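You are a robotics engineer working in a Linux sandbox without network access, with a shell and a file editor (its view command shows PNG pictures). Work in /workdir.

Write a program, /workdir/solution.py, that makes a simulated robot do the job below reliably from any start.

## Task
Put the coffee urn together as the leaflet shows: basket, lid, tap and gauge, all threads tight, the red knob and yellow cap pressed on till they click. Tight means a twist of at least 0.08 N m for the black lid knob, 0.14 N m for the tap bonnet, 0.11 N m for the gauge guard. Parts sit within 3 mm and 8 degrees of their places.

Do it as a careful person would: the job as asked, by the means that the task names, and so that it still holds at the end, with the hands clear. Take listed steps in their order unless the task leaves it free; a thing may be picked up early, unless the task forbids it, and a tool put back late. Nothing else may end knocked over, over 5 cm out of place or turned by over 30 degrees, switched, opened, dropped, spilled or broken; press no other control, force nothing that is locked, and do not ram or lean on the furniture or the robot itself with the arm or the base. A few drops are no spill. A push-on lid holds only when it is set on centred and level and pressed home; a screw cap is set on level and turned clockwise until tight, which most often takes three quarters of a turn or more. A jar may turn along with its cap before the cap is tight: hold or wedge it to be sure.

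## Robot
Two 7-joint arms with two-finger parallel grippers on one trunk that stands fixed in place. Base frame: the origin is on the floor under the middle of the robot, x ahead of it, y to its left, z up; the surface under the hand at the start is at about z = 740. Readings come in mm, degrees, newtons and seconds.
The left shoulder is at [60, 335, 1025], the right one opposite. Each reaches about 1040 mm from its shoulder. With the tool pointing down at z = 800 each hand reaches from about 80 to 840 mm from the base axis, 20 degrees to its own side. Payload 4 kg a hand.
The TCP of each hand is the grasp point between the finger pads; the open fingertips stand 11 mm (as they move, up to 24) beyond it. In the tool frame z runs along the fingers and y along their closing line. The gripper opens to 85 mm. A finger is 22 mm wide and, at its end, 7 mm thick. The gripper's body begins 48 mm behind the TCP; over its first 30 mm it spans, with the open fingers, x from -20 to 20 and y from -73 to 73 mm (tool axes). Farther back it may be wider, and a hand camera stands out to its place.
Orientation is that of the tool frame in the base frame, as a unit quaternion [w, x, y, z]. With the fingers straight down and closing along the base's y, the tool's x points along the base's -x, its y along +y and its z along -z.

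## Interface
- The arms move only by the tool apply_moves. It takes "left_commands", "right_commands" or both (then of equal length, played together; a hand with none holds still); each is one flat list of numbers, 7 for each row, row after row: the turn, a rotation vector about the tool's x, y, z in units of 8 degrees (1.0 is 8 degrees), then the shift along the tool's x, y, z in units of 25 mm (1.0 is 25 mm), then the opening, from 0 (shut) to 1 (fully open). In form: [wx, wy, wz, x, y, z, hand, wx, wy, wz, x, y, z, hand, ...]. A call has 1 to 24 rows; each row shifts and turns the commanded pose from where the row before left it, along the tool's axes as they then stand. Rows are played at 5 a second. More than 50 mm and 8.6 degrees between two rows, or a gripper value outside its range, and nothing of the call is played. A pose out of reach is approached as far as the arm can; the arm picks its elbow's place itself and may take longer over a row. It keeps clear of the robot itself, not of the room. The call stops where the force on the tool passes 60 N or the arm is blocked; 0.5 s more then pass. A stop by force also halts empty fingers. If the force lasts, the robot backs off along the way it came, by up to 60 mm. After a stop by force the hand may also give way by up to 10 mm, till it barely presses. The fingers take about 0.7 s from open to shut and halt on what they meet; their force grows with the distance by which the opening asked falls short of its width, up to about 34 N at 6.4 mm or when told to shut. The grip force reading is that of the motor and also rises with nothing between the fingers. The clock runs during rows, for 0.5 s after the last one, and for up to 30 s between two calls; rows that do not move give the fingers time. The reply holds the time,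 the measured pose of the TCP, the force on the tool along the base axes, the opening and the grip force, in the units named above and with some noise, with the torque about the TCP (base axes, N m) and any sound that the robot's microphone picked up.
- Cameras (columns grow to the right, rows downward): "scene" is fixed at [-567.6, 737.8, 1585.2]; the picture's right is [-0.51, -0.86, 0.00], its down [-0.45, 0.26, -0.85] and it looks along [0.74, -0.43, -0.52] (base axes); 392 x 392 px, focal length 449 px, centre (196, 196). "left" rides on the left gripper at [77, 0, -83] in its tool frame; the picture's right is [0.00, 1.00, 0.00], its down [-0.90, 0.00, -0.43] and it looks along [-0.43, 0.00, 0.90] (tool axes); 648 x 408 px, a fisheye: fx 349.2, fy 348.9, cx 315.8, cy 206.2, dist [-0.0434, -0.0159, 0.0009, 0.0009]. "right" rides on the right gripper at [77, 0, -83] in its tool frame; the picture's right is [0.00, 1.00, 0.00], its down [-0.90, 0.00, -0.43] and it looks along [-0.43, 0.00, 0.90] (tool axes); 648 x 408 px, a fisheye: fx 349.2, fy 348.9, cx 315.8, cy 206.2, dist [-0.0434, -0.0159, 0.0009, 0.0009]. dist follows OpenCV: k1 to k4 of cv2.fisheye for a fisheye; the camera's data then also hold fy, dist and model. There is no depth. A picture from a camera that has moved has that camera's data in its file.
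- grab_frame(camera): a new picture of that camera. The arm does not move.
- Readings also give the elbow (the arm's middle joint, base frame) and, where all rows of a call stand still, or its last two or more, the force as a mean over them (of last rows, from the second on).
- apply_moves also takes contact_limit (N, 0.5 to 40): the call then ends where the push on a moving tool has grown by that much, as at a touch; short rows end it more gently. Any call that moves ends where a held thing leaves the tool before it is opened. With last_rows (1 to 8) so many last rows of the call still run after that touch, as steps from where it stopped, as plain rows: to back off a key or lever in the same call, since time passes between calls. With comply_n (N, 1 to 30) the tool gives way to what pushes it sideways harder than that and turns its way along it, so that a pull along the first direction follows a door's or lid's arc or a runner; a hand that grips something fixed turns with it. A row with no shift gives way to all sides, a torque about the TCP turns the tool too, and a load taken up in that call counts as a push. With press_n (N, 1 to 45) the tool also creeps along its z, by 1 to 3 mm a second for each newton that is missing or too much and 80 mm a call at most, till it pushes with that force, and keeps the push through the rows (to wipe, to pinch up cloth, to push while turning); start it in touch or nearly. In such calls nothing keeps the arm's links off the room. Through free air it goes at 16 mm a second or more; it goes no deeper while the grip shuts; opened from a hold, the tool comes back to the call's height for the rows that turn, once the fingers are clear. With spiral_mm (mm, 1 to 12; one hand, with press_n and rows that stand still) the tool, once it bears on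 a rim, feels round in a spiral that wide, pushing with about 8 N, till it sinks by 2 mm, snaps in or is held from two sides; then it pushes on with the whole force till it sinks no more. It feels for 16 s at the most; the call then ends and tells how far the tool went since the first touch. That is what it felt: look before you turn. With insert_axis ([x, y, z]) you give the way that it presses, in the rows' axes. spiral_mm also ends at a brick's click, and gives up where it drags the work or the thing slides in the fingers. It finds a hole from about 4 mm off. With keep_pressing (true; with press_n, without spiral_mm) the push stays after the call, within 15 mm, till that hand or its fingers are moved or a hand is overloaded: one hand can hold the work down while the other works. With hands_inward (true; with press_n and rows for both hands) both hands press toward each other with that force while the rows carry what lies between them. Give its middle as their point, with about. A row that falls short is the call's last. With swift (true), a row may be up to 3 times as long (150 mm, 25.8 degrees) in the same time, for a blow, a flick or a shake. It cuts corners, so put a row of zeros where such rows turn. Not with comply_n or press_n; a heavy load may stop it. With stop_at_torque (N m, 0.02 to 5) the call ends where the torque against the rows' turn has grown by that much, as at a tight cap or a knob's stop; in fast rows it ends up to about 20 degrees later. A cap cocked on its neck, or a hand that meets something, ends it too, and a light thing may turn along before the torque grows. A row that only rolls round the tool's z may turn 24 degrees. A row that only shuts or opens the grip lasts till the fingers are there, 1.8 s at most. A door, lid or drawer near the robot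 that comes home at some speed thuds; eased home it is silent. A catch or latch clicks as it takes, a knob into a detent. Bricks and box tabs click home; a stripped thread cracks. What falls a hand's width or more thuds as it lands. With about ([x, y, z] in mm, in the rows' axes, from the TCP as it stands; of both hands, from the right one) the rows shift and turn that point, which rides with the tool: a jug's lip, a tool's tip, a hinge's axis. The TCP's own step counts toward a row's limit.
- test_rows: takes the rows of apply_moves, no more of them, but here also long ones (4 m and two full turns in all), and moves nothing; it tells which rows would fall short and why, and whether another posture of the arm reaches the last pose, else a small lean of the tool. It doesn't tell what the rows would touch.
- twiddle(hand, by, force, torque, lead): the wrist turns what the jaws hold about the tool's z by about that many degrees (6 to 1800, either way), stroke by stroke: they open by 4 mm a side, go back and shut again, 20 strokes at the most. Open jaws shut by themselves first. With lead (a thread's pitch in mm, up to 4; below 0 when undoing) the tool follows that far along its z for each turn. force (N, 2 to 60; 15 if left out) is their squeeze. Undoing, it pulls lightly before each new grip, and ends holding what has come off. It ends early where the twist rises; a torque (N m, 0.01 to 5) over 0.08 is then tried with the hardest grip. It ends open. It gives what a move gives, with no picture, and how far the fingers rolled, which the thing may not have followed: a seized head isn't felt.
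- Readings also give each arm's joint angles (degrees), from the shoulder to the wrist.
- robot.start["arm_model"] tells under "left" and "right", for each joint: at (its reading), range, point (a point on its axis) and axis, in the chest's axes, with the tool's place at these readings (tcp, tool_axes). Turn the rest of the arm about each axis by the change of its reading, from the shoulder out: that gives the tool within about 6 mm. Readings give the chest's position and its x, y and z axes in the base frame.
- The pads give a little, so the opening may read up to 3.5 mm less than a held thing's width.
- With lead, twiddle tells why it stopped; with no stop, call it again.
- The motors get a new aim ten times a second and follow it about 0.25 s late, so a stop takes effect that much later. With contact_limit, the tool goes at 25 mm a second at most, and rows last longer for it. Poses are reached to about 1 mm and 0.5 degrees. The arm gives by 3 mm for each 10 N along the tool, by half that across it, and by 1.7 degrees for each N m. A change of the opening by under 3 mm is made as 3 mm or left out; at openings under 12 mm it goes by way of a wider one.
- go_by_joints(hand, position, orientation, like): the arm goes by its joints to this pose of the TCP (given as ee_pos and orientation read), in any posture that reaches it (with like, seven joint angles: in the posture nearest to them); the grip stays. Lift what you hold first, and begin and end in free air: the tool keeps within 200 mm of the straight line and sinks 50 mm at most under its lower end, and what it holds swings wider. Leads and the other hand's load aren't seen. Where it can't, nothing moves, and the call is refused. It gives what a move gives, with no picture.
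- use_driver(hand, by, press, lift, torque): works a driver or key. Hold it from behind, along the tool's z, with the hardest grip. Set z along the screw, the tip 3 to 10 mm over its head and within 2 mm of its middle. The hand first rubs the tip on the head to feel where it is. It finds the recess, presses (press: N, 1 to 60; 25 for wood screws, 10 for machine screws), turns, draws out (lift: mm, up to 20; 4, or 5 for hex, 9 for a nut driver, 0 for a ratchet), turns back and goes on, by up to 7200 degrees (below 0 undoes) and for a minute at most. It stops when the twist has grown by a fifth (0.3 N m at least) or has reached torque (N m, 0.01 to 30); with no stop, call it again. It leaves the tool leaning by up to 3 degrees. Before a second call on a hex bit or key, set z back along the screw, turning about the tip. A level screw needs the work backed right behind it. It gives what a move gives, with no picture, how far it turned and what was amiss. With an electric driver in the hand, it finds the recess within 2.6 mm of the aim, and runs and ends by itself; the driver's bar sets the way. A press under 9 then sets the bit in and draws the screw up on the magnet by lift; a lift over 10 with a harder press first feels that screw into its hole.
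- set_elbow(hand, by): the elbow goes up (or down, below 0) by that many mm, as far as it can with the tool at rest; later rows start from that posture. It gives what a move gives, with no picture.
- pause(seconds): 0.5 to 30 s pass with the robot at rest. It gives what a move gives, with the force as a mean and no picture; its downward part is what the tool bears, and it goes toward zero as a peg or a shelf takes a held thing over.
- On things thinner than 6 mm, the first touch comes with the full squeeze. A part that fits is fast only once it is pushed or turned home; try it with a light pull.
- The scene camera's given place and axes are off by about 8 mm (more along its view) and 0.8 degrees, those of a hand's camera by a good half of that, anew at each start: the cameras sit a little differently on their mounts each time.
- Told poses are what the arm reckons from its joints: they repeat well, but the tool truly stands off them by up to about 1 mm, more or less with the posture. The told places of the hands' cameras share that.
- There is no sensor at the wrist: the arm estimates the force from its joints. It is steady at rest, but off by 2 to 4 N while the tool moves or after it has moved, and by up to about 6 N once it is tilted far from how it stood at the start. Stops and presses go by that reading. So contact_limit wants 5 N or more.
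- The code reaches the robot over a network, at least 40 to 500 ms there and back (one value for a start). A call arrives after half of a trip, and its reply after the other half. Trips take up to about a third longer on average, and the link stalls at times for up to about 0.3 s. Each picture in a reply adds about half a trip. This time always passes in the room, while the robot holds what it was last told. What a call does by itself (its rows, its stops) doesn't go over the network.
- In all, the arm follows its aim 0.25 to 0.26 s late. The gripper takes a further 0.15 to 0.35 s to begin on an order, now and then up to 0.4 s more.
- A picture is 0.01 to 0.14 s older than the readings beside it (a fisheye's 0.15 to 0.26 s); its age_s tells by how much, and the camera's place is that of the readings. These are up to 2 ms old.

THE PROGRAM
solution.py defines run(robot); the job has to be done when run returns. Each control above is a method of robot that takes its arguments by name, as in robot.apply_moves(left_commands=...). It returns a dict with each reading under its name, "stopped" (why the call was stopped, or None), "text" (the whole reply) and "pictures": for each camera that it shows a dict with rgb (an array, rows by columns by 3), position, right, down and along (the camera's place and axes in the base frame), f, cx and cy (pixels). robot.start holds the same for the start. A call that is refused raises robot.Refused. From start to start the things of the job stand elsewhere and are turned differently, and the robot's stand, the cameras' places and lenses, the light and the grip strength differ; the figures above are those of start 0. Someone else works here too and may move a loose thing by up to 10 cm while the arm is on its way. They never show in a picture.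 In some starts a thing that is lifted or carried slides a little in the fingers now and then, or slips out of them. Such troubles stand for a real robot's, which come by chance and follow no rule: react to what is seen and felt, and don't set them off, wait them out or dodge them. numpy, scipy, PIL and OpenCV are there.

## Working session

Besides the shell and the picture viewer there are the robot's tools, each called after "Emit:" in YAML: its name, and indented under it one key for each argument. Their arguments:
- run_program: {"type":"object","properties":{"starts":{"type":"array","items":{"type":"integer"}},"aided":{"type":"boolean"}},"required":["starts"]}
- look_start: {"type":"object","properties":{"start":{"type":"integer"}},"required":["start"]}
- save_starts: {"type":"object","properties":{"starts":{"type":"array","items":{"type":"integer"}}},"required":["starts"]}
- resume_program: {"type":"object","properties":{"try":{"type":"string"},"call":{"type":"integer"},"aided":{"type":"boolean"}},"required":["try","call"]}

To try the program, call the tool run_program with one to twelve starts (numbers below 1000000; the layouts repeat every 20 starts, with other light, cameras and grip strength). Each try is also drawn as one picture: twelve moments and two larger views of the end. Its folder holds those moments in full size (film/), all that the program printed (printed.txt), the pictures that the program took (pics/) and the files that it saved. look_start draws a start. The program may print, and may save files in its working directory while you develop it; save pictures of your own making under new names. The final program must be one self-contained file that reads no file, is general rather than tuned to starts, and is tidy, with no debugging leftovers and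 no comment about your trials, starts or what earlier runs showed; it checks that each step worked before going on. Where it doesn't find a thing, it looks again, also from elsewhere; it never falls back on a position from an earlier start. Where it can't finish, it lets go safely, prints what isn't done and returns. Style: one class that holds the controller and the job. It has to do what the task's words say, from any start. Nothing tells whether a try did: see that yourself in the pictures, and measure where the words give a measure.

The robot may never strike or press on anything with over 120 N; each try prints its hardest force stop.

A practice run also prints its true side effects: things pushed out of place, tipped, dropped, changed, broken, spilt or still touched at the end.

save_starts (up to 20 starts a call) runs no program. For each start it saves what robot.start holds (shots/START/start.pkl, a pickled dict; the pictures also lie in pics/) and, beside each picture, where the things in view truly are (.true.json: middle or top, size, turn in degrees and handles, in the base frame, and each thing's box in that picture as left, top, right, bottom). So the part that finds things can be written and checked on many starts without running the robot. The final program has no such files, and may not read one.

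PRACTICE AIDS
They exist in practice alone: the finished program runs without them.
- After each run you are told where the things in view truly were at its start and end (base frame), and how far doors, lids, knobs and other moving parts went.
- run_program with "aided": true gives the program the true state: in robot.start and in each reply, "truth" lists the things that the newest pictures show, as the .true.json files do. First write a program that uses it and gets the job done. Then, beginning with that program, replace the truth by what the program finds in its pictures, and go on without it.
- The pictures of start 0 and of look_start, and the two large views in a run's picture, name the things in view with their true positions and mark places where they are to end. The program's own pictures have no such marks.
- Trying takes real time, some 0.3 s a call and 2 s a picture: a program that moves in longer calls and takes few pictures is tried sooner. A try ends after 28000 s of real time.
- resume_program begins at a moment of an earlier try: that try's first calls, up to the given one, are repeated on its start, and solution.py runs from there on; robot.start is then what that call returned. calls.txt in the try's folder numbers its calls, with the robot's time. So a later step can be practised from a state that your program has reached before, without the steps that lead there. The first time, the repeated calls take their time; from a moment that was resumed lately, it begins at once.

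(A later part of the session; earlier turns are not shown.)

Emit:
run_program:
  starts: [200,201,202,203,204,205,206,207,208,209,210,211]

```text
start 200: the program ran to its end; ended at 1547 s after 704 calls; force stops 0; side effects: none; picture: runs/047_start200/film.png
truly, at the start (base frame, mm): coffee urn body middle [485.0, 113.0, 847.0], turned -103.0 degrees; pump tube middle [552.0, 340.0, 827.0], turned -92.0 degrees; wide basket spring middle [475.0, -91.0, 756.0], turned -90.0 degrees; coffee basket middle [373.0, 372.0, 769.0], turned -92.0 degrees; mesh filter middle [374.0, 516.0, 756.0], turned -92.0 degrees; water spreader middle [565.0, -126.0, 753.0], turned -90.0 degrees; urn lid middle [536.0, 484.0, 766.0], turned -92.0 degrees; seat cup middle [365.0, -91.0, 754.0], turned -90.0 degrees; tap stem middle [365.0, -156.0, 776.0], turned -90.0 degrees; narrow tap spring middle [419.0, -320.0, 755.0], turned -80.0 degrees; gauge seal middle [374.0, -261.0, 749.0], turned 39.0 degrees; gauge tube middle [590.0, -231.0, 807.0], turned -90.0 degrees; black lid knob middle [614.0, -379.0, 754.0], turned -124.0 degrees; tap bonnet middle [440.0, -151.0, 756.0], turned -90.0 degrees; red tap knob middle [435.0, -216.0, 760.0], turned -90.0 degrees; gauge guard middle [544.0, -407.0, 752.0], turned -57.0 degrees
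truly, at the end (base frame, mm): coffee urn body middle [524.0, 91.0, 847.0], turned 59.0 degrees; urn lid middle [495.0, 108.0, 967.0], turned -135.0 degrees; seat cup middle [610.0, 40.0, 821.0], turned -97.0 degrees; tap stem middle [610.0, 40.0, 849.0], turned -121.0 degrees; narrow tap spring middle [610.0, 40.0, 843.0], turned -105.0 degrees; gauge seal middle [520.0, -5.0, 816.0], turned -50.0 degrees; gauge tube middle [520.0, -6.0, 883.0], turned -169.0 degrees; black lid knob middle [495.0, 108.0, 991.0], turned -63.0 degrees; tap bonnet middle [610.0, 40.0, 847.0], turned -152.0 degrees; red tap knob middle [610.0, 40.0, 883.0], turned -136.0 degrees; gauge guard middle [520.0, -5.0, 887.0], turned -99.0 degrees; gauge cap middle [520.0, -5.0, 956.0], turned 77.0 degrees; urn lid tray middle [466.0, 437.0, 746.0], turned -92.0 degrees; urn tap tray middle [475.0, -191.0, 755.0], turned -90.0 degrees
The urn is put together.

start 201: the program ran to its end; ended at 1357 s after 729 calls; force stops 0; side effects: none; picture: runs/047_start201/film.png
truly, at the start (base frame, mm): coffee urn body middle [567.0, -45.0, 847.0], turned -100.0 degrees; pump tube middle [655.0, 190.0, 827.0], turned -89.0 degrees; wide basket spring middle [525.0, -241.0, 756.0], turned -90.0 degrees; coffee basket middle [475.0, 211.0, 769.0], turned -89.0 degrees; mesh filter middle [467.0, 355.0, 756.0], turned -89.0 degrees; water spreader middle [615.0, -276.0, 753.0], turned -90.0 degrees; urn lid middle [650.0, 322.0, 766.0], turned -13.0 degrees; seat cup middle [415.0, -241.0, 754.0], turned -90.0 degrees; tap stem middle [415.0, -306.0, 776.0], turned -90.0 degrees; narrow tap spring middle [459.0, -526.0, 750.0], turned -123.0 degrees; gauge seal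 middle [439.0, -398.0, 749.0], turned -156.0 degrees; gauge tube middle [640.0, -381.0, 807.0], turned -90.0 degrees; black lid knob middle [556.0, -458.0, 759.0], turned 20.0 degrees; tap bonnet middle [490.0, -301.0, 756.0], turned -90.0 degrees; red tap knob middle [485.0, -366.0, 760.0], turned -90.0 degrees; gauge guard middle [613.0, -437.0, 810.0], turned -172.0 degrees
truly, at the end (base frame, mm): coffee urn body middle [527.0, -57.0, 847.0], turned 60.0 degrees; urn lid middle [497.0, -40.0, 967.0], turned -66.0 degrees; seat cup middle [613.0, -107.0, 821.0], turned -98.0 degrees; tap stem middle [614.0, -107.0, 849.0], turned -120.0 degrees; narrow tap spring middle [614.0, -108.0, 843.0], turned -148.0 degrees; gauge seal middle [524.0, -152.0, 816.0], turned 105.0 degrees; gauge tube middle [523.0, -153.0, 883.0], turned 164.0 degrees; black lid knob middle [497.0, -40.0, 991.0], turned 3.0 degrees; tap bonnet middle [613.0, -107.0, 847.0], turned -149.0 degrees; red tap knob middle [614.0, -107.0, 883.0], turned -120.0 degrees; gauge guard middle [523.0, -153.0, 887.0], turned 112.0 degrees; gauge cap middle [523.0, -153.0, 956.0], turned -69.0 degrees; urn tap tray middle [525.0, -341.0, 755.0], turned -90.0 degrees; urn lid tray middle [563.0, 281.0, 746.0], turned -89.0 degrees
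black lid knob: the black lid knob is no longer where it was seen; trying again
gauge seal: the gauge seal stuck in its socket's mouth; trying again
The urn is put together.

start 202: the program ran to its end; ended at 1299 s after 707 calls; force stops 0; side effects: none; picture: runs/047_start202/film.png
truly, at the start (base frame, mm): coffee urn body middle [512.0, 7.0, 847.0], turned 3.0 degrees; pump tube middle [623.0, 226.0, 827.0], turned -101.0 degrees; wide basket spring middle [525.0, -191.0, 756.0], turned -90.0 degrees; coffee basket middle [451.0, 284.0, 769.0], turned -101.0 degrees; mesh filter middle [473.0, 426.0, 756.0], turned -101.0 degrees; water spreader middle [615.0, -226.0, 753.0], turned -90.0 degrees; urn lid middle [628.0, 370.0, 766.0], turned -101.0 degrees; seat cup middle [415.0, -191.0, 754.0], turned -90.0 degrees; tap stem middle [415.0, -256.0, 776.0], turned -90.0 degrees; narrow tap spring middle [424.0, -357.0, 755.0], turned -170.0 degrees; gauge seal middle [393.0, -357.0, 749.0], turned 144.0 degrees; gauge tube middle [640.0, -331.0, 807.0], turned -90.0 degrees; black lid knob middle [658.0, -477.0, 754.0], turned 95.0 degrees; tap bonnet middle [490.0, -251.0, 756.0], turned -90.0 degrees; red tap knob middle [485.0, -316.0, 760.0], turned -90.0 degrees; gauge guard middle [598.0, -403.0, 757.0], turned 68.0 degrees
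truly, at the end (base frame, mm): coffee urn body middle [526.0, 23.0, 847.0], turned 61.0 degrees; urn lid middle [496.0, 39.0, 967.0], turned -132.0 degrees; seat cup middle [613.0, -26.0, 821.0], turned -136.0 degrees; tap stem middle [613.0, -26.0, 849.0], turned -117.0 degrees; narrow tap spring middle [613.0, -26.0, 843.0], turned 167.0 degrees; gauge seal middle [525.0, -73.0, 816.0], turned 112.0 degrees; gauge tube middle [525.0, -73.0, 883.0], turned -145.0 degrees; black lid knob middle [496.0, 39.0, 991.0], turned 129.0 degrees; tap bonnet middle [614.0, -26.0, 847.0], turned -146.0 degrees; red tap knob middle [613.0, -26.0, 883.0], turned -118.0 degrees; gauge guard middle [524.0, -73.0, 887.0], turned 83.0 degrees; gauge cap middle [524.0, -73.0, 956.0], turned 53.0 degrees; urn lid tray middle [552.0, 334.0, 746.0], turned -101.0 degrees; urn tap tray middle [525.0, -291.0, 755.0], turned -90.0 degrees
mesh filter: the mesh filter is no longer where it was seen; trying again
The urn is put together.

start 203: the program ran to its end; ended at 1338 s after 711 calls; force stops 0; side effects: none; picture: runs/047_start203/film.png
truly, at the start (base frame, mm): coffee urn body middle [580.0, 12.0, 847.0], turned -8.0 degrees; pump tube middle [690.0, 227.0, 827.0], turned -91.0 degrees; wide basket spring middle [575.0, -191.0, 756.0], turned -90.0 degrees; coffee basket middle [510.0, 253.0, 769.0], turned -91.0 degrees; mesh filter middle [507.0, 397.0, 756.0], turned -91.0 degrees; water spreader middle [665.0, -226.0, 753.0], turned -90.0 degrees; urn lid middle [669.0, 370.0, 766.0], turned -91.0 degrees; seat cup middle [465.0, -191.0, 754.0], turned -90.0 degrees; tap stem middle [465.0, -256.0, 776.0], turned -90.0 degrees; narrow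 tap spring middle [572.0, -478.0, 750.0], turned 162.0 degrees; gauge seal middle [500.0, -396.0, 749.0], turned 59.0 degrees; gauge tube middle [690.0, -331.0, 807.0], turned -90.0 degrees; black lid knob middle [693.0, -476.0, 754.0], turned -39.0 degrees; tap bonnet middle [540.0, -251.0, 756.0], turned -90.0 degrees; red tap knob middle [535.0, -316.0, 760.0], turned -90.0 degrees; gauge guard middle [690.0, -391.0, 810.0], turned -90.0 degrees
truly, at the end (base frame, mm): coffee urn body middle [528.0, 29.0, 847.0], turned 60.0 degrees; urn lid middle [497.0, 45.0, 967.0], turned 175.0 degrees; seat cup middle [614.0, -21.0, 821.0], turned -98.0 degrees; tap stem middle [614.0, -21.0, 849.0], turned -143.0 degrees; narrow tap spring middle [613.0, -22.0, 843.0], turned 130.0 degrees; gauge seal middle [524.0, -67.0, 816.0], turned -10.0 degrees; gauge tube middle [524.0, -67.0, 883.0], turned -121.0 degrees; black lid knob middle [497.0, 45.0, 991.0], turned -64.0 degrees; tap bonnet middle [614.0, -21.0, 847.0], turned -146.0 degrees; red tap knob middle [614.0, -21.0, 883.0], turned -106.0 degrees; gauge guard middle [524.0, -67.0, 887.0], turned -165.0 degrees; gauge cap middle [524.0, -67.0, 956.0], turned 24.0 degrees; urn tap tray middle [575.0, -291.0, 755.0], turned -90.0 degrees; urn lid tray middle [601.0, 320.0, 746.0], turned -91.0 degrees
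black lid knob: the black lid knob is no longer where it was seen; trying again
gauge seal: the gauge seal does not go into its place; trying again
The urn is put together.

start 204: the program ran to its end; ended at 1318 s after 711 calls; force stops 0; side effects: none; picture: runs/047_start204/film.png
truly, at the start (base frame, mm): coffee urn body middle [484.0, 58.0, 847.0], turned -167.0 degrees; pump tube middle [558.0, 285.0, 827.0], turned -95.0 degrees; wide basket spring middle [475.0, -141.0, 756.0], turned -90.0 degrees; coffee basket middle [381.0, 326.0, 769.0], turned -95.0 degrees; mesh filter middle [389.0, 469.0, 756.0], turned -95.0 degrees; water spreader middle [565.0, -176.0, 753.0], turned -90.0 degrees; urn lid middle [549.0, 429.0, 766.0], turned -95.0 degrees; seat cup middle [365.0, -141.0, 754.0], turned -90.0 degrees; tap stem middle [365.0, -206.0, 776.0], turned -90.0 degrees; narrow tap spring middle [316.0, -422.0, 750.0], turned -139.0 degrees; gauge seal middle [399.0, -435.0, 744.0], turned -107.0 degrees; gauge tube middle [590.0, -281.0, 807.0], turned -90.0 degrees; black lid knob middle [533.0, -330.0, 759.0], turned 70.0 degrees; tap bonnet middle [440.0, -201.0, 756.0], turned -90.0 degrees; red tap knob middle [435.0, -266.0, 760.0], turned -90.0 degrees; gauge guard middle [529.0, -424.0, 753.0], turned 159.0 degrees
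truly, at the end (base frame, mm): coffee urn body middle [525.0, 5.0, 847.0], turned 60.0 degrees; urn lid middle [494.0, 22.0, 967.0], turned 163.0 degrees; seat cup middle [612.0, -44.0, 821.0], turned -96.0 degrees; tap stem middle [612.0, -44.0, 849.0], turned -148.0 degrees; narrow tap spring middle [612.0, -44.0, 843.0], turned -146.0 degrees; gauge seal middle [523.0, -91.0, 816.0], turned 163.0 degrees; gauge tube middle [522.0, -91.0, 883.0], turned -166.0 degrees; black lid knob middle [494.0, 22.0, 991.0], turned 59.0 degrees; tap bonnet middle [612.0, -44.0, 847.0], turned -149.0 degrees; red tap knob middle [612.0, -44.0, 883.0], turned -134.0 degrees; gauge guard middle [522.0, -91.0, 887.0], turned 83.0 degrees; gauge cap middle [522.0, -91.0, 956.0], turned 104.0 degrees; urn lid tray middle [477.0, 385.0, 746.0], turned -95.0 degrees; urn tap tray middle [475.0, -241.0, 755.0], turned -90.0 degrees
The urn is put together.

start 205: the program ran to its end; ended at 1326 s after 724 calls; force stops 0; side effects: none; picture: runs/047_start205/film.png
truly, at the start (base frame, mm): coffee urn body middle [517.0, -87.0, 847.0], turned 4.0 degrees; pump tube middle [601.0, 133.0, 827.0], turned -105.0 degrees; wide basket spring middle [525.0, -291.0, 756.0], turned -90.0 degrees; coffee basket middle [433.0, 204.0, 769.0], turned -105.0 degrees; mesh filter middle [466.0, 344.0, 756.0], turned -105.0 degrees; water spreader middle [615.0, -326.0, 753.0], turned -90.0 degrees; urn lid middle [616.0, 277.0, 766.0], turned -105.0 degrees; seat cup middle [415.0, -291.0, 754.0], turned -90.0 degrees; tap stem middle [415.0, -356.0, 776.0], turned -90.0 degrees; narrow tap spring middle [503.0, -497.0, 755.0], turned -117.0 degrees; gauge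 seal middle [434.0, -467.0, 749.0], turned 73.0 degrees; gauge tube middle [640.0, -431.0, 807.0], turned -90.0 degrees; black lid knob middle [612.0, -582.0, 754.0], turned 6.0 degrees; tap bonnet middle [490.0, -351.0, 756.0], turned -90.0 degrees; red tap knob middle [485.0, -416.0, 760.0], turned -90.0 degrees; gauge guard middle [578.0, -445.0, 757.0], turned -40.0 degrees
truly, at the end (base frame, mm): coffee urn body middle [525.0, -72.0, 847.0], turned 61.0 degrees; urn lid middle [495.0, -55.0, 967.0], turned -146.0 degrees; seat cup middle [612.0, -121.0, 821.0], turned -107.0 degrees; tap stem middle [612.0, -121.0, 849.0], turned -119.0 degrees; narrow tap spring middle [613.0, -121.0, 843.0], turned -140.0 degrees; gauge seal middle [524.0, -169.0, 816.0], turned -30.0 degrees; gauge tube middle [524.0, -168.0, 883.0], turned -166.0 degrees; black lid knob middle [495.0, -55.0, 991.0], turned 40.0 degrees; tap bonnet middle [613.0, -121.0, 847.0], turned -149.0 degrees; red tap knob middle [612.0, -121.0, 883.0], turned -119.0 degrees; gauge guard middle [523.0, -168.0, 887.0], turned 92.0 degrees; gauge cap middle [523.0, -168.0, 956.0], turned -45.0 degrees; urn tap tray middle [525.0, -391.0, 755.0], turned -90.0 degrees; urn lid tray middle [538.0, 246.0, 746.0], turned -105.0 degrees
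gauge seal: the gauge seal stuck in its socket's mouth; trying again
The urn is put together.

start 206: the program ran to its end; ended at 1474 s after 785 calls; force stops 0; side effects: none; picture: runs/047_start206/film.png
truly, at the start (base frame, mm): coffee urn body middle [455.0, -24.0, 847.0], turned -90.0 degrees; pump tube middle [541.0, 173.0, 827.0], turned -97.0 degrees; wide basket spring middle [425.0, -241.0, 756.0], turned -90.0 degrees; coffee basket middle [365.0, 221.0, 769.0], turned -97.0 degrees; mesh filter middle [379.0, 364.0, 756.0], turned -97.0 degrees; water spreader middle [515.0, -276.0, 753.0], turned -90.0 degrees; urn lid middle [537.0, 318.0, 766.0], turned -97.0 degrees; seat cup middle [315.0, -241.0, 754.0], turned -90.0 degrees; tap stem middle [315.0, -306.0, 776.0], turned -90.0 degrees; narrow tap spring middle [237.0, -474.0, 746.0], turned -89.0 degrees; gauge seal middle [402.0, -517.0, 744.0], turned 31.0 degrees; gauge tube middle [540.0, -381.0, 807.0], turned -90.0 degrees; black lid knob middle [498.0, -416.0, 759.0], turned -17.0 degrees; tap bonnet middle [390.0, -301.0, 756.0], turned -90.0 degrees; red tap knob middle [385.0, -366.0, 760.0], turned -90.0 degrees; gauge guard middle [520.0, -535.0, 753.0], turned -148.0 degrees
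truly, at the end (base frame, mm): coffee urn body middle [529.0, -41.0, 847.0], turned 60.0 degrees; urn lid middle [498.0, -24.0, 967.0], turned -137.0 degrees; seat cup middle [614.0, -92.0, 821.0], turned -134.0 degrees; tap stem middle [614.0, -93.0, 849.0], turned 161.0 degrees; narrow tap spring middle [613.0, -93.0, 843.0], turned 129.0 degrees; gauge seal middle [524.0, -137.0, 816.0], turned -50.0 degrees; gauge tube middle [524.0, -137.0, 883.0], turned -168.0 degrees; black lid knob middle [498.0, -24.0, 991.0], turned 20.0 degrees; tap bonnet middle [615.0, -92.0, 847.0], turned -120.0 degrees; red tap knob middle [614.0, -93.0, 883.0], turned -120.0 degrees; gauge guard middle [524.0, -137.0, 887.0], turned 97.0 degrees; gauge cap middle [524.0, -137.0, 956.0], turned -124.0 degrees; urn tap tray middle [425.0, -341.0, 755.0], turned -90.0 degrees; urn lid tray middle [463.0, 277.0, 746.0], turned -97.0 degrees
urn lid: the left arm was stopped on its way (stopped in row 5 (left hand): the held thing left the tool; the commanded pose is now the measured one); trying again
urn lid: the urn lid is no longer where it was seen; trying again
The urn is put together.

start 207: the program ran to its end; ended at 1244 s after 673 calls; force stops 0; side effects: none; picture: runs/047_start207/film.png
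truly, at the start (base frame, mm): coffee urn body middle [535.0, 62.0, 847.0], turned 113.0 degrees; pump tube middle [565.0, 276.0, 827.0], turned -90.0 degrees; wide basket spring middle [475.0, -141.0, 756.0], turned -90.0 degrees; coffee basket middle [385.0, 301.0, 769.0], turned -90.0 degrees; mesh filter middle [380.0, 445.0, 756.0], turned -90.0 degrees; water spreader middle [565.0, -176.0, 753.0], turned -90.0 degrees; urn lid middle [543.0, 419.0, 766.0], turned -90.0 degrees; seat cup middle [365.0, -141.0, 754.0], turned -90.0 degrees; tap stem middle [365.0, -206.0, 776.0], turned -90.0 degrees; narrow tap spring middle [386.0, -294.0, 755.0], turned -136.0 degrees; gauge seal middle [344.0, -427.0, 744.0], turned -126.0 degrees; gauge tube middle [590.0, -281.0, 807.0], turned -90.0 degrees; black lid knob middle [608.0, -413.0, 754.0], turned -119.0 degrees; tap bonnet middle [440.0, -201.0, 756.0], turned -90.0 degrees; red tap knob middle [435.0, -266.0, 760.0], turned -90.0 degrees; gauge guard middle [534.0, -349.0, 758.0], turned 164.0 degrees
truly, at the end (base frame, mm): coffee urn body middle [524.0, 32.0, 847.0], turned 60.0 degrees; urn lid middle [492.0, 49.0, 967.0], turned -137.0 degrees; seat cup middle [610.0, -18.0, 821.0], turned -135.0 degrees; tap stem middle [610.0, -18.0, 849.0], turned -151.0 degrees; narrow tap spring middle [610.0, -18.0, 843.0], turned -169.0 degrees; gauge seal middle [520.0, -64.0, 816.0], turned 161.0 degrees; gauge tube middle [520.0, -64.0, 883.0], turned -166.0 degrees; black lid knob middle [492.0, 49.0, 991.0], turned -15.0 degrees; tap bonnet middle [610.0, -18.0, 847.0], turned -150.0 degrees; red tap knob middle [610.0, -18.0, 883.0], turned -133.0 degrees; gauge guard middle [520.0, -64.0, 887.0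], turned 126.0 degrees; gauge cap middle [520.0, -64.0, 956.0], turned -95.0 degrees; urn lid tray middle [475.0, 369.0, 746.0], turned -90.0 degrees; urn tap tray middle [475.0, -241.0, 755.0], turned -90.0 degrees
The urn is put together.

start 208: the program ran to its end; ended at 1253 s after 695 calls; force stops 0; side effects: none; picture: runs/047_start208/film.png
truly, at the start (base frame, mm): coffee urn body middle [497.0, -50.0, 847.0], turned -87.0 degrees; pump tube middle [625.0, 183.0, 827.0], turned -92.0 degrees; wide basket spring middle [525.0, -241.0, 756.0], turned -90.0 degrees; coffee basket middle [446.0, 216.0, 769.0], turned -92.0 degrees; mesh filter middle [448.0, 360.0, 756.0], turned -92.0 degrees; water spreader middle [615.0, -276.0, 753.0], turned -90.0 degrees; urn lid middle [609.0, 327.0, 766.0], turned -92.0 degrees; seat cup middle [415.0, -241.0, 754.0], turned -90.0 degrees; tap stem middle [415.0, -306.0, 776.0], turned -90.0 degrees; narrow tap spring middle [458.0, -541.0, 750.0], turned 39.0 degrees; gauge seal middle [516.0, -450.0, 749.0], turned -23.0 degrees; gauge tube middle [640.0, -381.0, 807.0], turned -90.0 degrees; black lid knob middle [559.0, -393.0, 759.0], turned -172.0 degrees; tap bonnet middle [490.0, -301.0, 756.0], turned -90.0 degrees; red tap knob middle [485.0, -366.0, 760.0], turned -90.0 degrees; gauge guard middle [632.0, -533.0, 753.0], turned -3.0 degrees
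truly, at the end (base frame, mm): coffee urn body middle [527.0, -64.0, 847.0], turned 60.0 degrees; urn lid middle [496.0, -47.0, 967.0], turned -151.0 degrees; seat cup middle [613.0, -115.0, 821.0], turned -150.0 degrees; tap stem middle [613.0, -115.0, 849.0], turned -121.0 degrees; narrow tap spring middle [613.0, -115.0, 843.0], turned 5.0 degrees; gauge seal middle [523.0, -160.0, 816.0], turned -104.0 degrees; gauge tube middle [524.0, -160.0, 883.0], turned -166.0 degrees; black lid knob middle [496.0, -47.0, 991.0], turned -111.0 degrees; tap bonnet middle [614.0, -115.0, 847.0], turned -147.0 degrees; red tap knob middle [613.0, -115.0, 883.0], turned -119.0 degrees; gauge guard middle [523.0, -160.0, 887.0], turned 125.0 degrees; gauge cap middle [523.0, -160.0, 956.0], turned -74.0 degrees; urn tap tray middle [525.0, -341.0, 755.0], turned -90.0 degrees; urn lid tray middle [539.0, 280.0, 746.0], turned -92.0 degrees
The urn is put together.

start 209: the program ran to its end; ended at 951 s after 639 calls; force stops 0; side effects: none; picture: runs/047_start209/film.png
truly, at the start (base frame, mm): coffee urn body middle [475.0, -41.0, 847.0], turned -77.0 degrees; pump tube middle [617.0, 181.0, 827.0], turned -89.0 degrees; wide basket spring middle [525.0, -241.0, 756.0], turned -90.0 degrees; coffee basket middle [436.0, 203.0, 769.0], turned -89.0 degrees; mesh filter middle [429.0, 347.0, 756.0], turned -89.0 degrees; water spreader middle [615.0, -276.0, 753.0], turned -90.0 degrees; urn lid middle [593.0, 324.0, 766.0], turned -89.0 degrees; seat cup middle [415.0, -241.0, 754.0], turned -90.0 degrees; tap stem middle [415.0, -306.0, 776.0], turned -90.0 degrees; narrow tap spring middle [391.0, -517.0, 750.0], turned -1.0 degrees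; gauge seal middle [398.0, -388.0, 749.0], turned -61.0 degrees; gauge tube middle [640.0, -381.0, 807.0], turned -90.0 degrees; black lid knob middle [676.0, -532.0, 754.0], turned -26.0 degrees; tap bonnet middle [490.0, -301.0, 756.0], turned -90.0 degrees; red tap knob middle [485.0, -366.0, 760.0], turned -90.0 degrees; gauge guard middle [615.0, -418.0, 760.0], turned 46.0 degrees
truly, at the end (base frame, mm): coffee urn body middle [529.0, -47.0, 847.0], turned 61.0 degrees; pump tube middle [499.0, -30.0, 868.0], turned -129.0 degrees; coffee basket middle [499.0, -30.0, 911.0], turned -128.0 degrees; water spreader middle [499.0, -29.0, 943.0], turned -77.0 degrees; urn lid middle [566.0, 385.0, 771.0], turned 125.0 degrees; seat cup middle [415.0, -241.0, 754.0], turned -90.0 degrees; tap stem middle [415.0, -306.0, 776.0], turned -90.0 degrees; narrow tap spring middle [391.0, -517.0, 750.0], turned -1.0 degrees; gauge seal middle [398.0, -388.0, 749.0], turned -61.0 degrees; gauge tube middle [640.0, -381.0, 807.0], turned -90.0 degrees; black lid knob middle [676.0, -532.0, 754.0], turned -26.0 degrees; tap bonnet middle [490.0, -301.0, 756.0], turned -90.0 degrees; red tap knob middle [485.0, -366.0, 760.0], turned -90.0 degrees; gauge guard middle [615.0, -418.0, 760.0], turned 46.0 degrees; gauge cap middle [463.0, -523.0, 750.0], turned -26.0 degrees; urn tap tray middle [525.0, -341.0, 755.0], turned -90.0 degrees
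urn lid: the urn lid does not go into its place; trying again
urn lid: the urn lid is not between the fingers; trying again
urn lid: the urn lid does not go into its place; trying again
urn lid: the urn lid is not between the fingers; trying again
urn lid: the urn lid is not between the fingers; trying again
urn lid: the urn lid is not between the fingers; trying again
urn lid: the urn lid is not between the fingers; trying again
urn lid: the urn lid is not between the fingers; trying again
urn lid: the urn lid is not between the fingers; trying again
urn lid: the urn lid is not between the fingers; trying again
urn lid: the urn lid is not between the fingers; trying again
urn lid: the urn lid is not between the fingers; trying again
Stopped: the urn lid could not be fitted. Not fitted: urn lid, black lid knob, seat cup, tap stem, narrow tap spring, tap bonnet, red tap knob, gauge seal, gauge tube, gauge guard, gauge cap.

start 210: the program ran to its end; ended at 1299 s after 695 calls; force stops 0; side effects: none; picture: runs/047_start210/film.png
truly, at the start (base frame, mm): coffee urn body middle [649.0, -46.0, 847.0], turned -77.0 degrees; pump tube middle [698.0, 166.0, 827.0], turned -97.0 degrees; wide basket spring middle [625.0, -241.0, 756.0], turned -90.0 degrees; coffee basket middle [522.0, 213.0, 769.0], turned -97.0 degrees; mesh filter middle [535.0, 357.0, 756.0], turned -97.0 degrees; water spreader middle [715.0, -276.0, 753.0], turned -90.0 degrees; urn lid middle [694.0, 311.0, 766.0], turned -97.0 degrees; seat cup middle [515.0, -241.0, 754.0], turned -90.0 degrees; tap stem middle [515.0, -306.0, 776.0], turned -90.0 degrees; narrow tap spring middle [492.0, -529.0, 750.0], turned 53.0 degrees; gauge seal middle [526.0, -403.0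, 749.0], turned -117.0 degrees; gauge tube middle [740.0, -381.0, 807.0], turned -90.0 degrees; black lid knob middle [675.0, -471.0, 759.0], turned 24.0 degrees; tap bonnet middle [590.0, -301.0, 756.0], turned -90.0 degrees; red tap knob middle [585.0, -366.0, 760.0], turned -90.0 degrees; gauge guard middle [771.0, -425.0, 810.0], turned -133.0 degrees
truly, at the end (base frame, mm): coffee urn body middle [527.0, -78.0, 847.0], turned 61.0 degrees; urn lid middle [495.0, -60.0, 967.0], turned -164.0 degrees; seat cup middle [614.0, -127.0, 821.0], turned -164.0 degrees; tap stem middle [614.0, -127.0, 849.0], turned -118.0 degrees; narrow tap spring middle [614.0, -127.0, 843.0], turned 40.0 degrees; gauge seal middle [525.0, -174.0, 816.0], turned -177.0 degrees; gauge tube middle [524.0, -173.0, 883.0], turned -140.0 degrees; black lid knob middle [495.0, -60.0, 991.0], turned 46.0 degrees; tap bonnet middle [614.0, -126.0, 847.0], turned -148.0 degrees; red tap knob middle [614.0, -127.0, 883.0], turned -119.0 degrees; gauge guard middle [525.0, -174.0, 887.0], turned 87.0 degrees; gauge cap middle [525.0, -174.0, 956.0], turned 13.0 degrees; urn tap tray middle [625.0, -341.0, 755.0], turned -90.0 degrees; urn lid tray middle [620.0, 269.0, 746.0], turned -97.0 degrees
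The urn is put together.

start 211: the program ran to its end; ended at 1185 s after 660 calls; force stops 0; side effects: none; picture: runs/047_start211/film.png
truly, at the start (base frame, mm): coffee urn body middle [572.0, 57.0, 847.0], turned -88.0 degrees; pump tube middle [669.0, 291.0, 827.0], turned -84.0 degrees; wide basket spring middle [575.0, -141.0, 756.0], turned -90.0 degrees; coffee basket middle [488.0, 298.0, 769.0], turned -84.0 degrees; mesh filter middle [468.0, 440.0, 756.0], turned -84.0 degrees; water spreader middle [665.0, -176.0, 753.0], turned -90.0 degrees; urn lid middle [633.0, 431.0, 766.0], turned -84.0 degrees; seat cup middle [465.0, -141.0, 754.0], turned -90.0 degrees; tap stem middle [465.0, -206.0, 776.0], turned -90.0 degrees; narrow tap spring middle [479.0, -439.0, 750.0], turned 26.0 degrees; gauge seal middle [438.0, -331.0, 749.0], turned -177.0 degrees; gauge tube middle [690.0, -281.0, 807.0], turned -90.0 degrees; black lid knob middle [641.0, -426.0, 754.0], turned 135.0 degrees; tap bonnet middle [540.0, -201.0, 756.0], turned -90.0 degrees; red tap knob middle [535.0, -266.0, 760.0], turned -90.0 degrees; gauge guard middle [621.0, -338.0, 757.0], turned 50.0 degrees
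truly, at the end (base frame, mm): coffee urn body middle [530.0, 43.0, 847.0], turned 60.0 degrees; urn lid middle [498.0, 61.0, 967.0], turned -114.0 degrees; seat cup middle [616.0, -7.0, 821.0], turned -100.0 degrees; tap stem middle [616.0, -7.0, 849.0], turned -121.0 degrees; narrow tap spring middle [616.0, -7.0, 843.0], turned -9.0 degrees; gauge seal middle [525.0, -53.0, 816.0], turned 109.0 degrees; gauge tube middle [525.0, -54.0, 883.0], turned -167.0 degrees; black lid knob middle [498.0, 61.0, 991.0], turned 168.0 degrees; tap bonnet middle [616.0, -8.0, 847.0], turned -148.0 degrees; red tap knob middle [616.0, -7.0, 883.0], turned -89.0 degrees; gauge guard middle [526.0, -53.0, 887.0], turned 104.0 degrees; gauge cap middle [526.0, -53.0, 956.0], turned -135.0 degrees; urn lid tray middle [570.0, 374.0, 746.0], turned -84.0 degrees; urn tap tray middle [575.0, -241.0, 755.0], turned -90.0 degrees
The urn is put together.
```

```bash
cd /workdir; ls runs/047_start209 runs/047_start209/film; ls runs/047_start209/pics | wc -l; ls runs/047_start209/pics | tail -150 | grep png | tr '\n' ' '
```

```text
runs/047_start209:
calls.txt
film
film.png
pics
printed.txt
solution.py

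runs/047_start209/film:
00_0s.png
01_45s.png
02_67s.png
03_107s.png
04_155s.png
05_220s.png
06_321s.png
07_398s.png
08_547s.png
09_752s.png
10_840s.png
11_951s.png
342
432_left.png 434_left.png 436_left.png 448_left.png 451_left.png 454_left.png 456_left.png 467_left.png 469_left.png 471_left.png 474_left.png 486_left.png 488_left.png 490_left.png 493_left.png 505_left.png 508_left.png 510_left.png 512_left.png 523_left.png 525_left.png 527_left.png 529_left.png 541_left.png 543_left.png 545_left.png 547_left.png 558_left.png 562_left.png 564_left.png 566_left.png 577_left.png 579_left.png 581_left.png 583_left.png 595_left.png 597_left.png 599_left.png 601_left.png 603_left.png 605_left.png 607_left.png 609_left.png 611_left.png 613_left.png 615_left.png 617_left.png 619_left.png 622_left.png 624_left.png 626_left.png 628_left.png 630_left.png 632_left.png 634_left.png 637_left.png 639_left.png 641_left.png 643_left.png 645_left.png 648_left.png 650_left.png 653_left.png 655_left.png 657_left.png 659_left.png 661_left.png 664_left.png 666_left.png 668_left.png 670_left.png 673_left.png 676_left.png 679_left.png 681_left.png 
```

View /workdir/runs/047_start209/film.png

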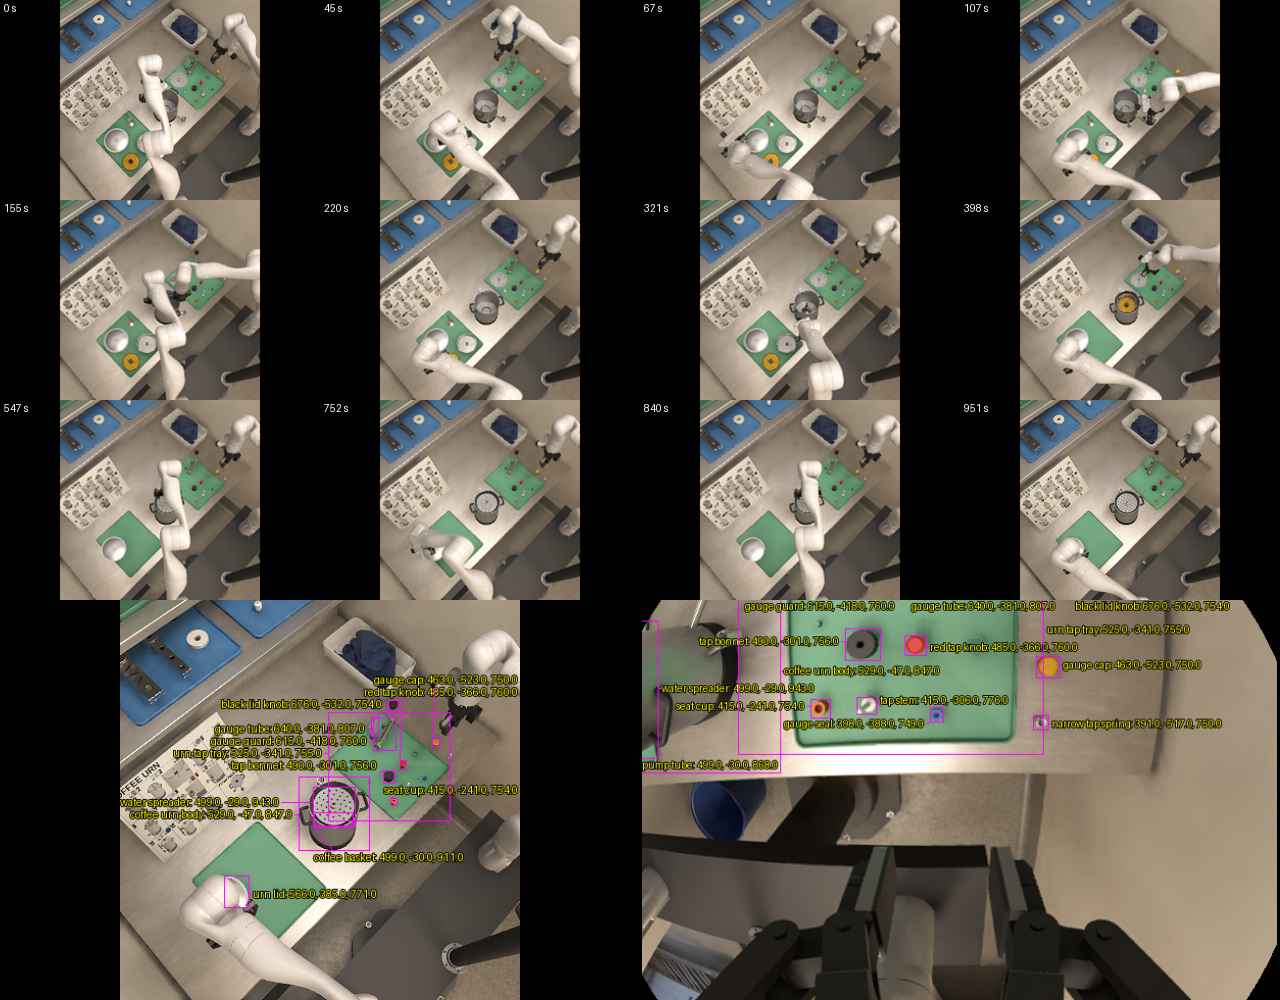

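View /workdir/runs/047_start205/film.png

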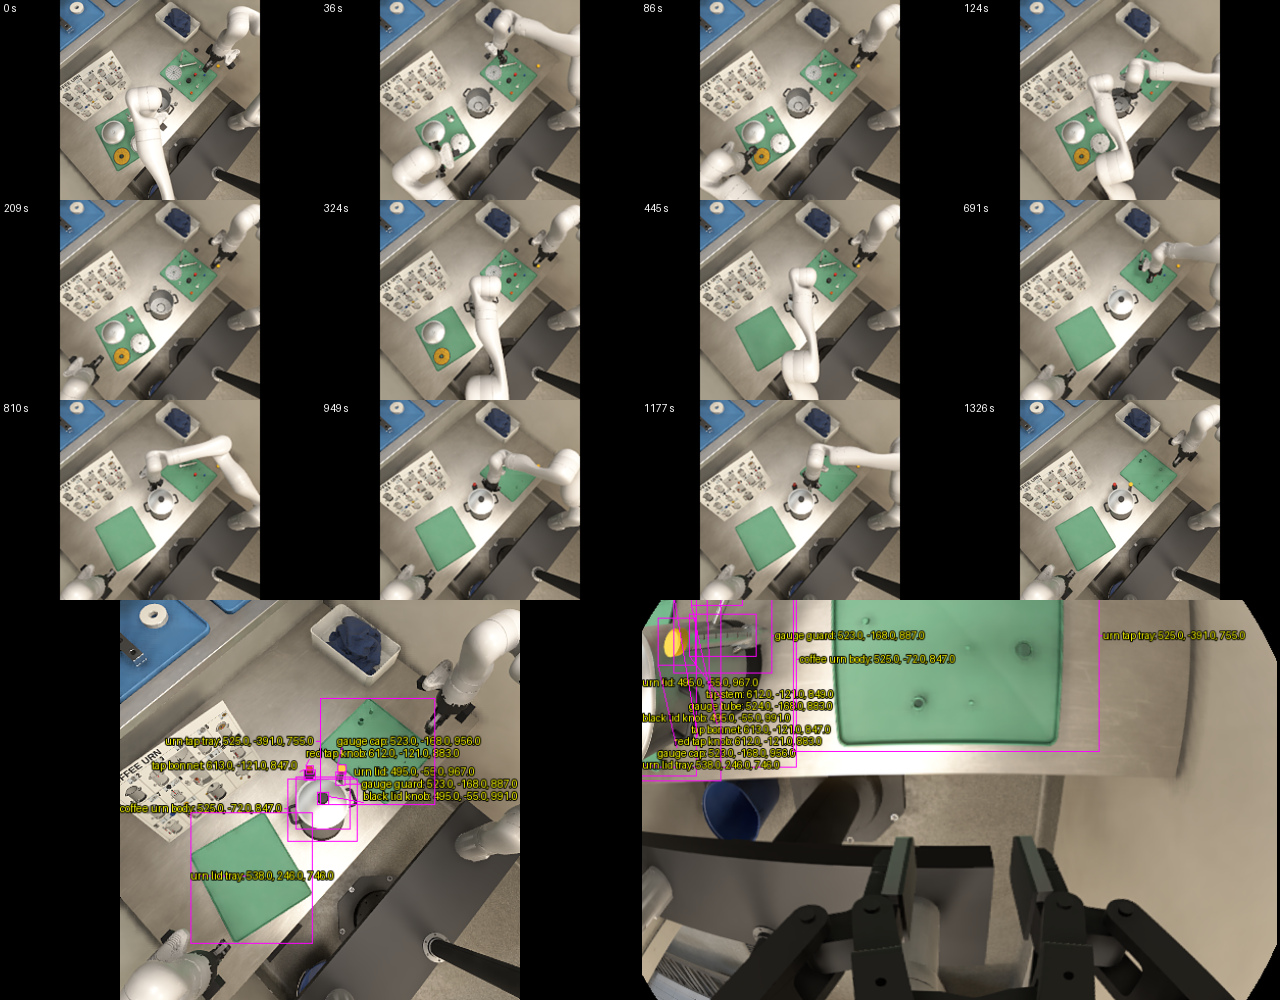

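```bash
cd /workdir && ls runs/047_start209 && cat runs/047_start209/printed.txt
```

```text
calls.txt
film
film.png
pics
printed.txt
solution.py
urn lid: the urn lid does not go into its place; trying again
urn lid: the urn lid is not between the fingers; trying again
urn lid: the urn lid does not go into its place; trying again
urn lid: the urn lid is not between the fingers; trying again
urn lid: the urn lid is not between the fingers; trying again
urn lid: the urn lid is not between the fingers; trying again
urn lid: the urn lid is not between the fingers; trying again
urn lid: the urn lid is not between the fingers; trying again
urn lid: the urn lid is not between the fingers; trying again
urn lid: the urn lid is not between the fingers; trying again
urn lid: the urn lid is not between the fingers; trying again
urn lid: the urn lid is not between the fingers; trying again
Stopped: the urn lid could not be fitted. Not fitted: urn lid, black lid knob, seat cup, tap stem, narrow tap spring, tap bonnet, red tap knob, gauge seal, gauge tube, gauge guard, gauge cap.
```

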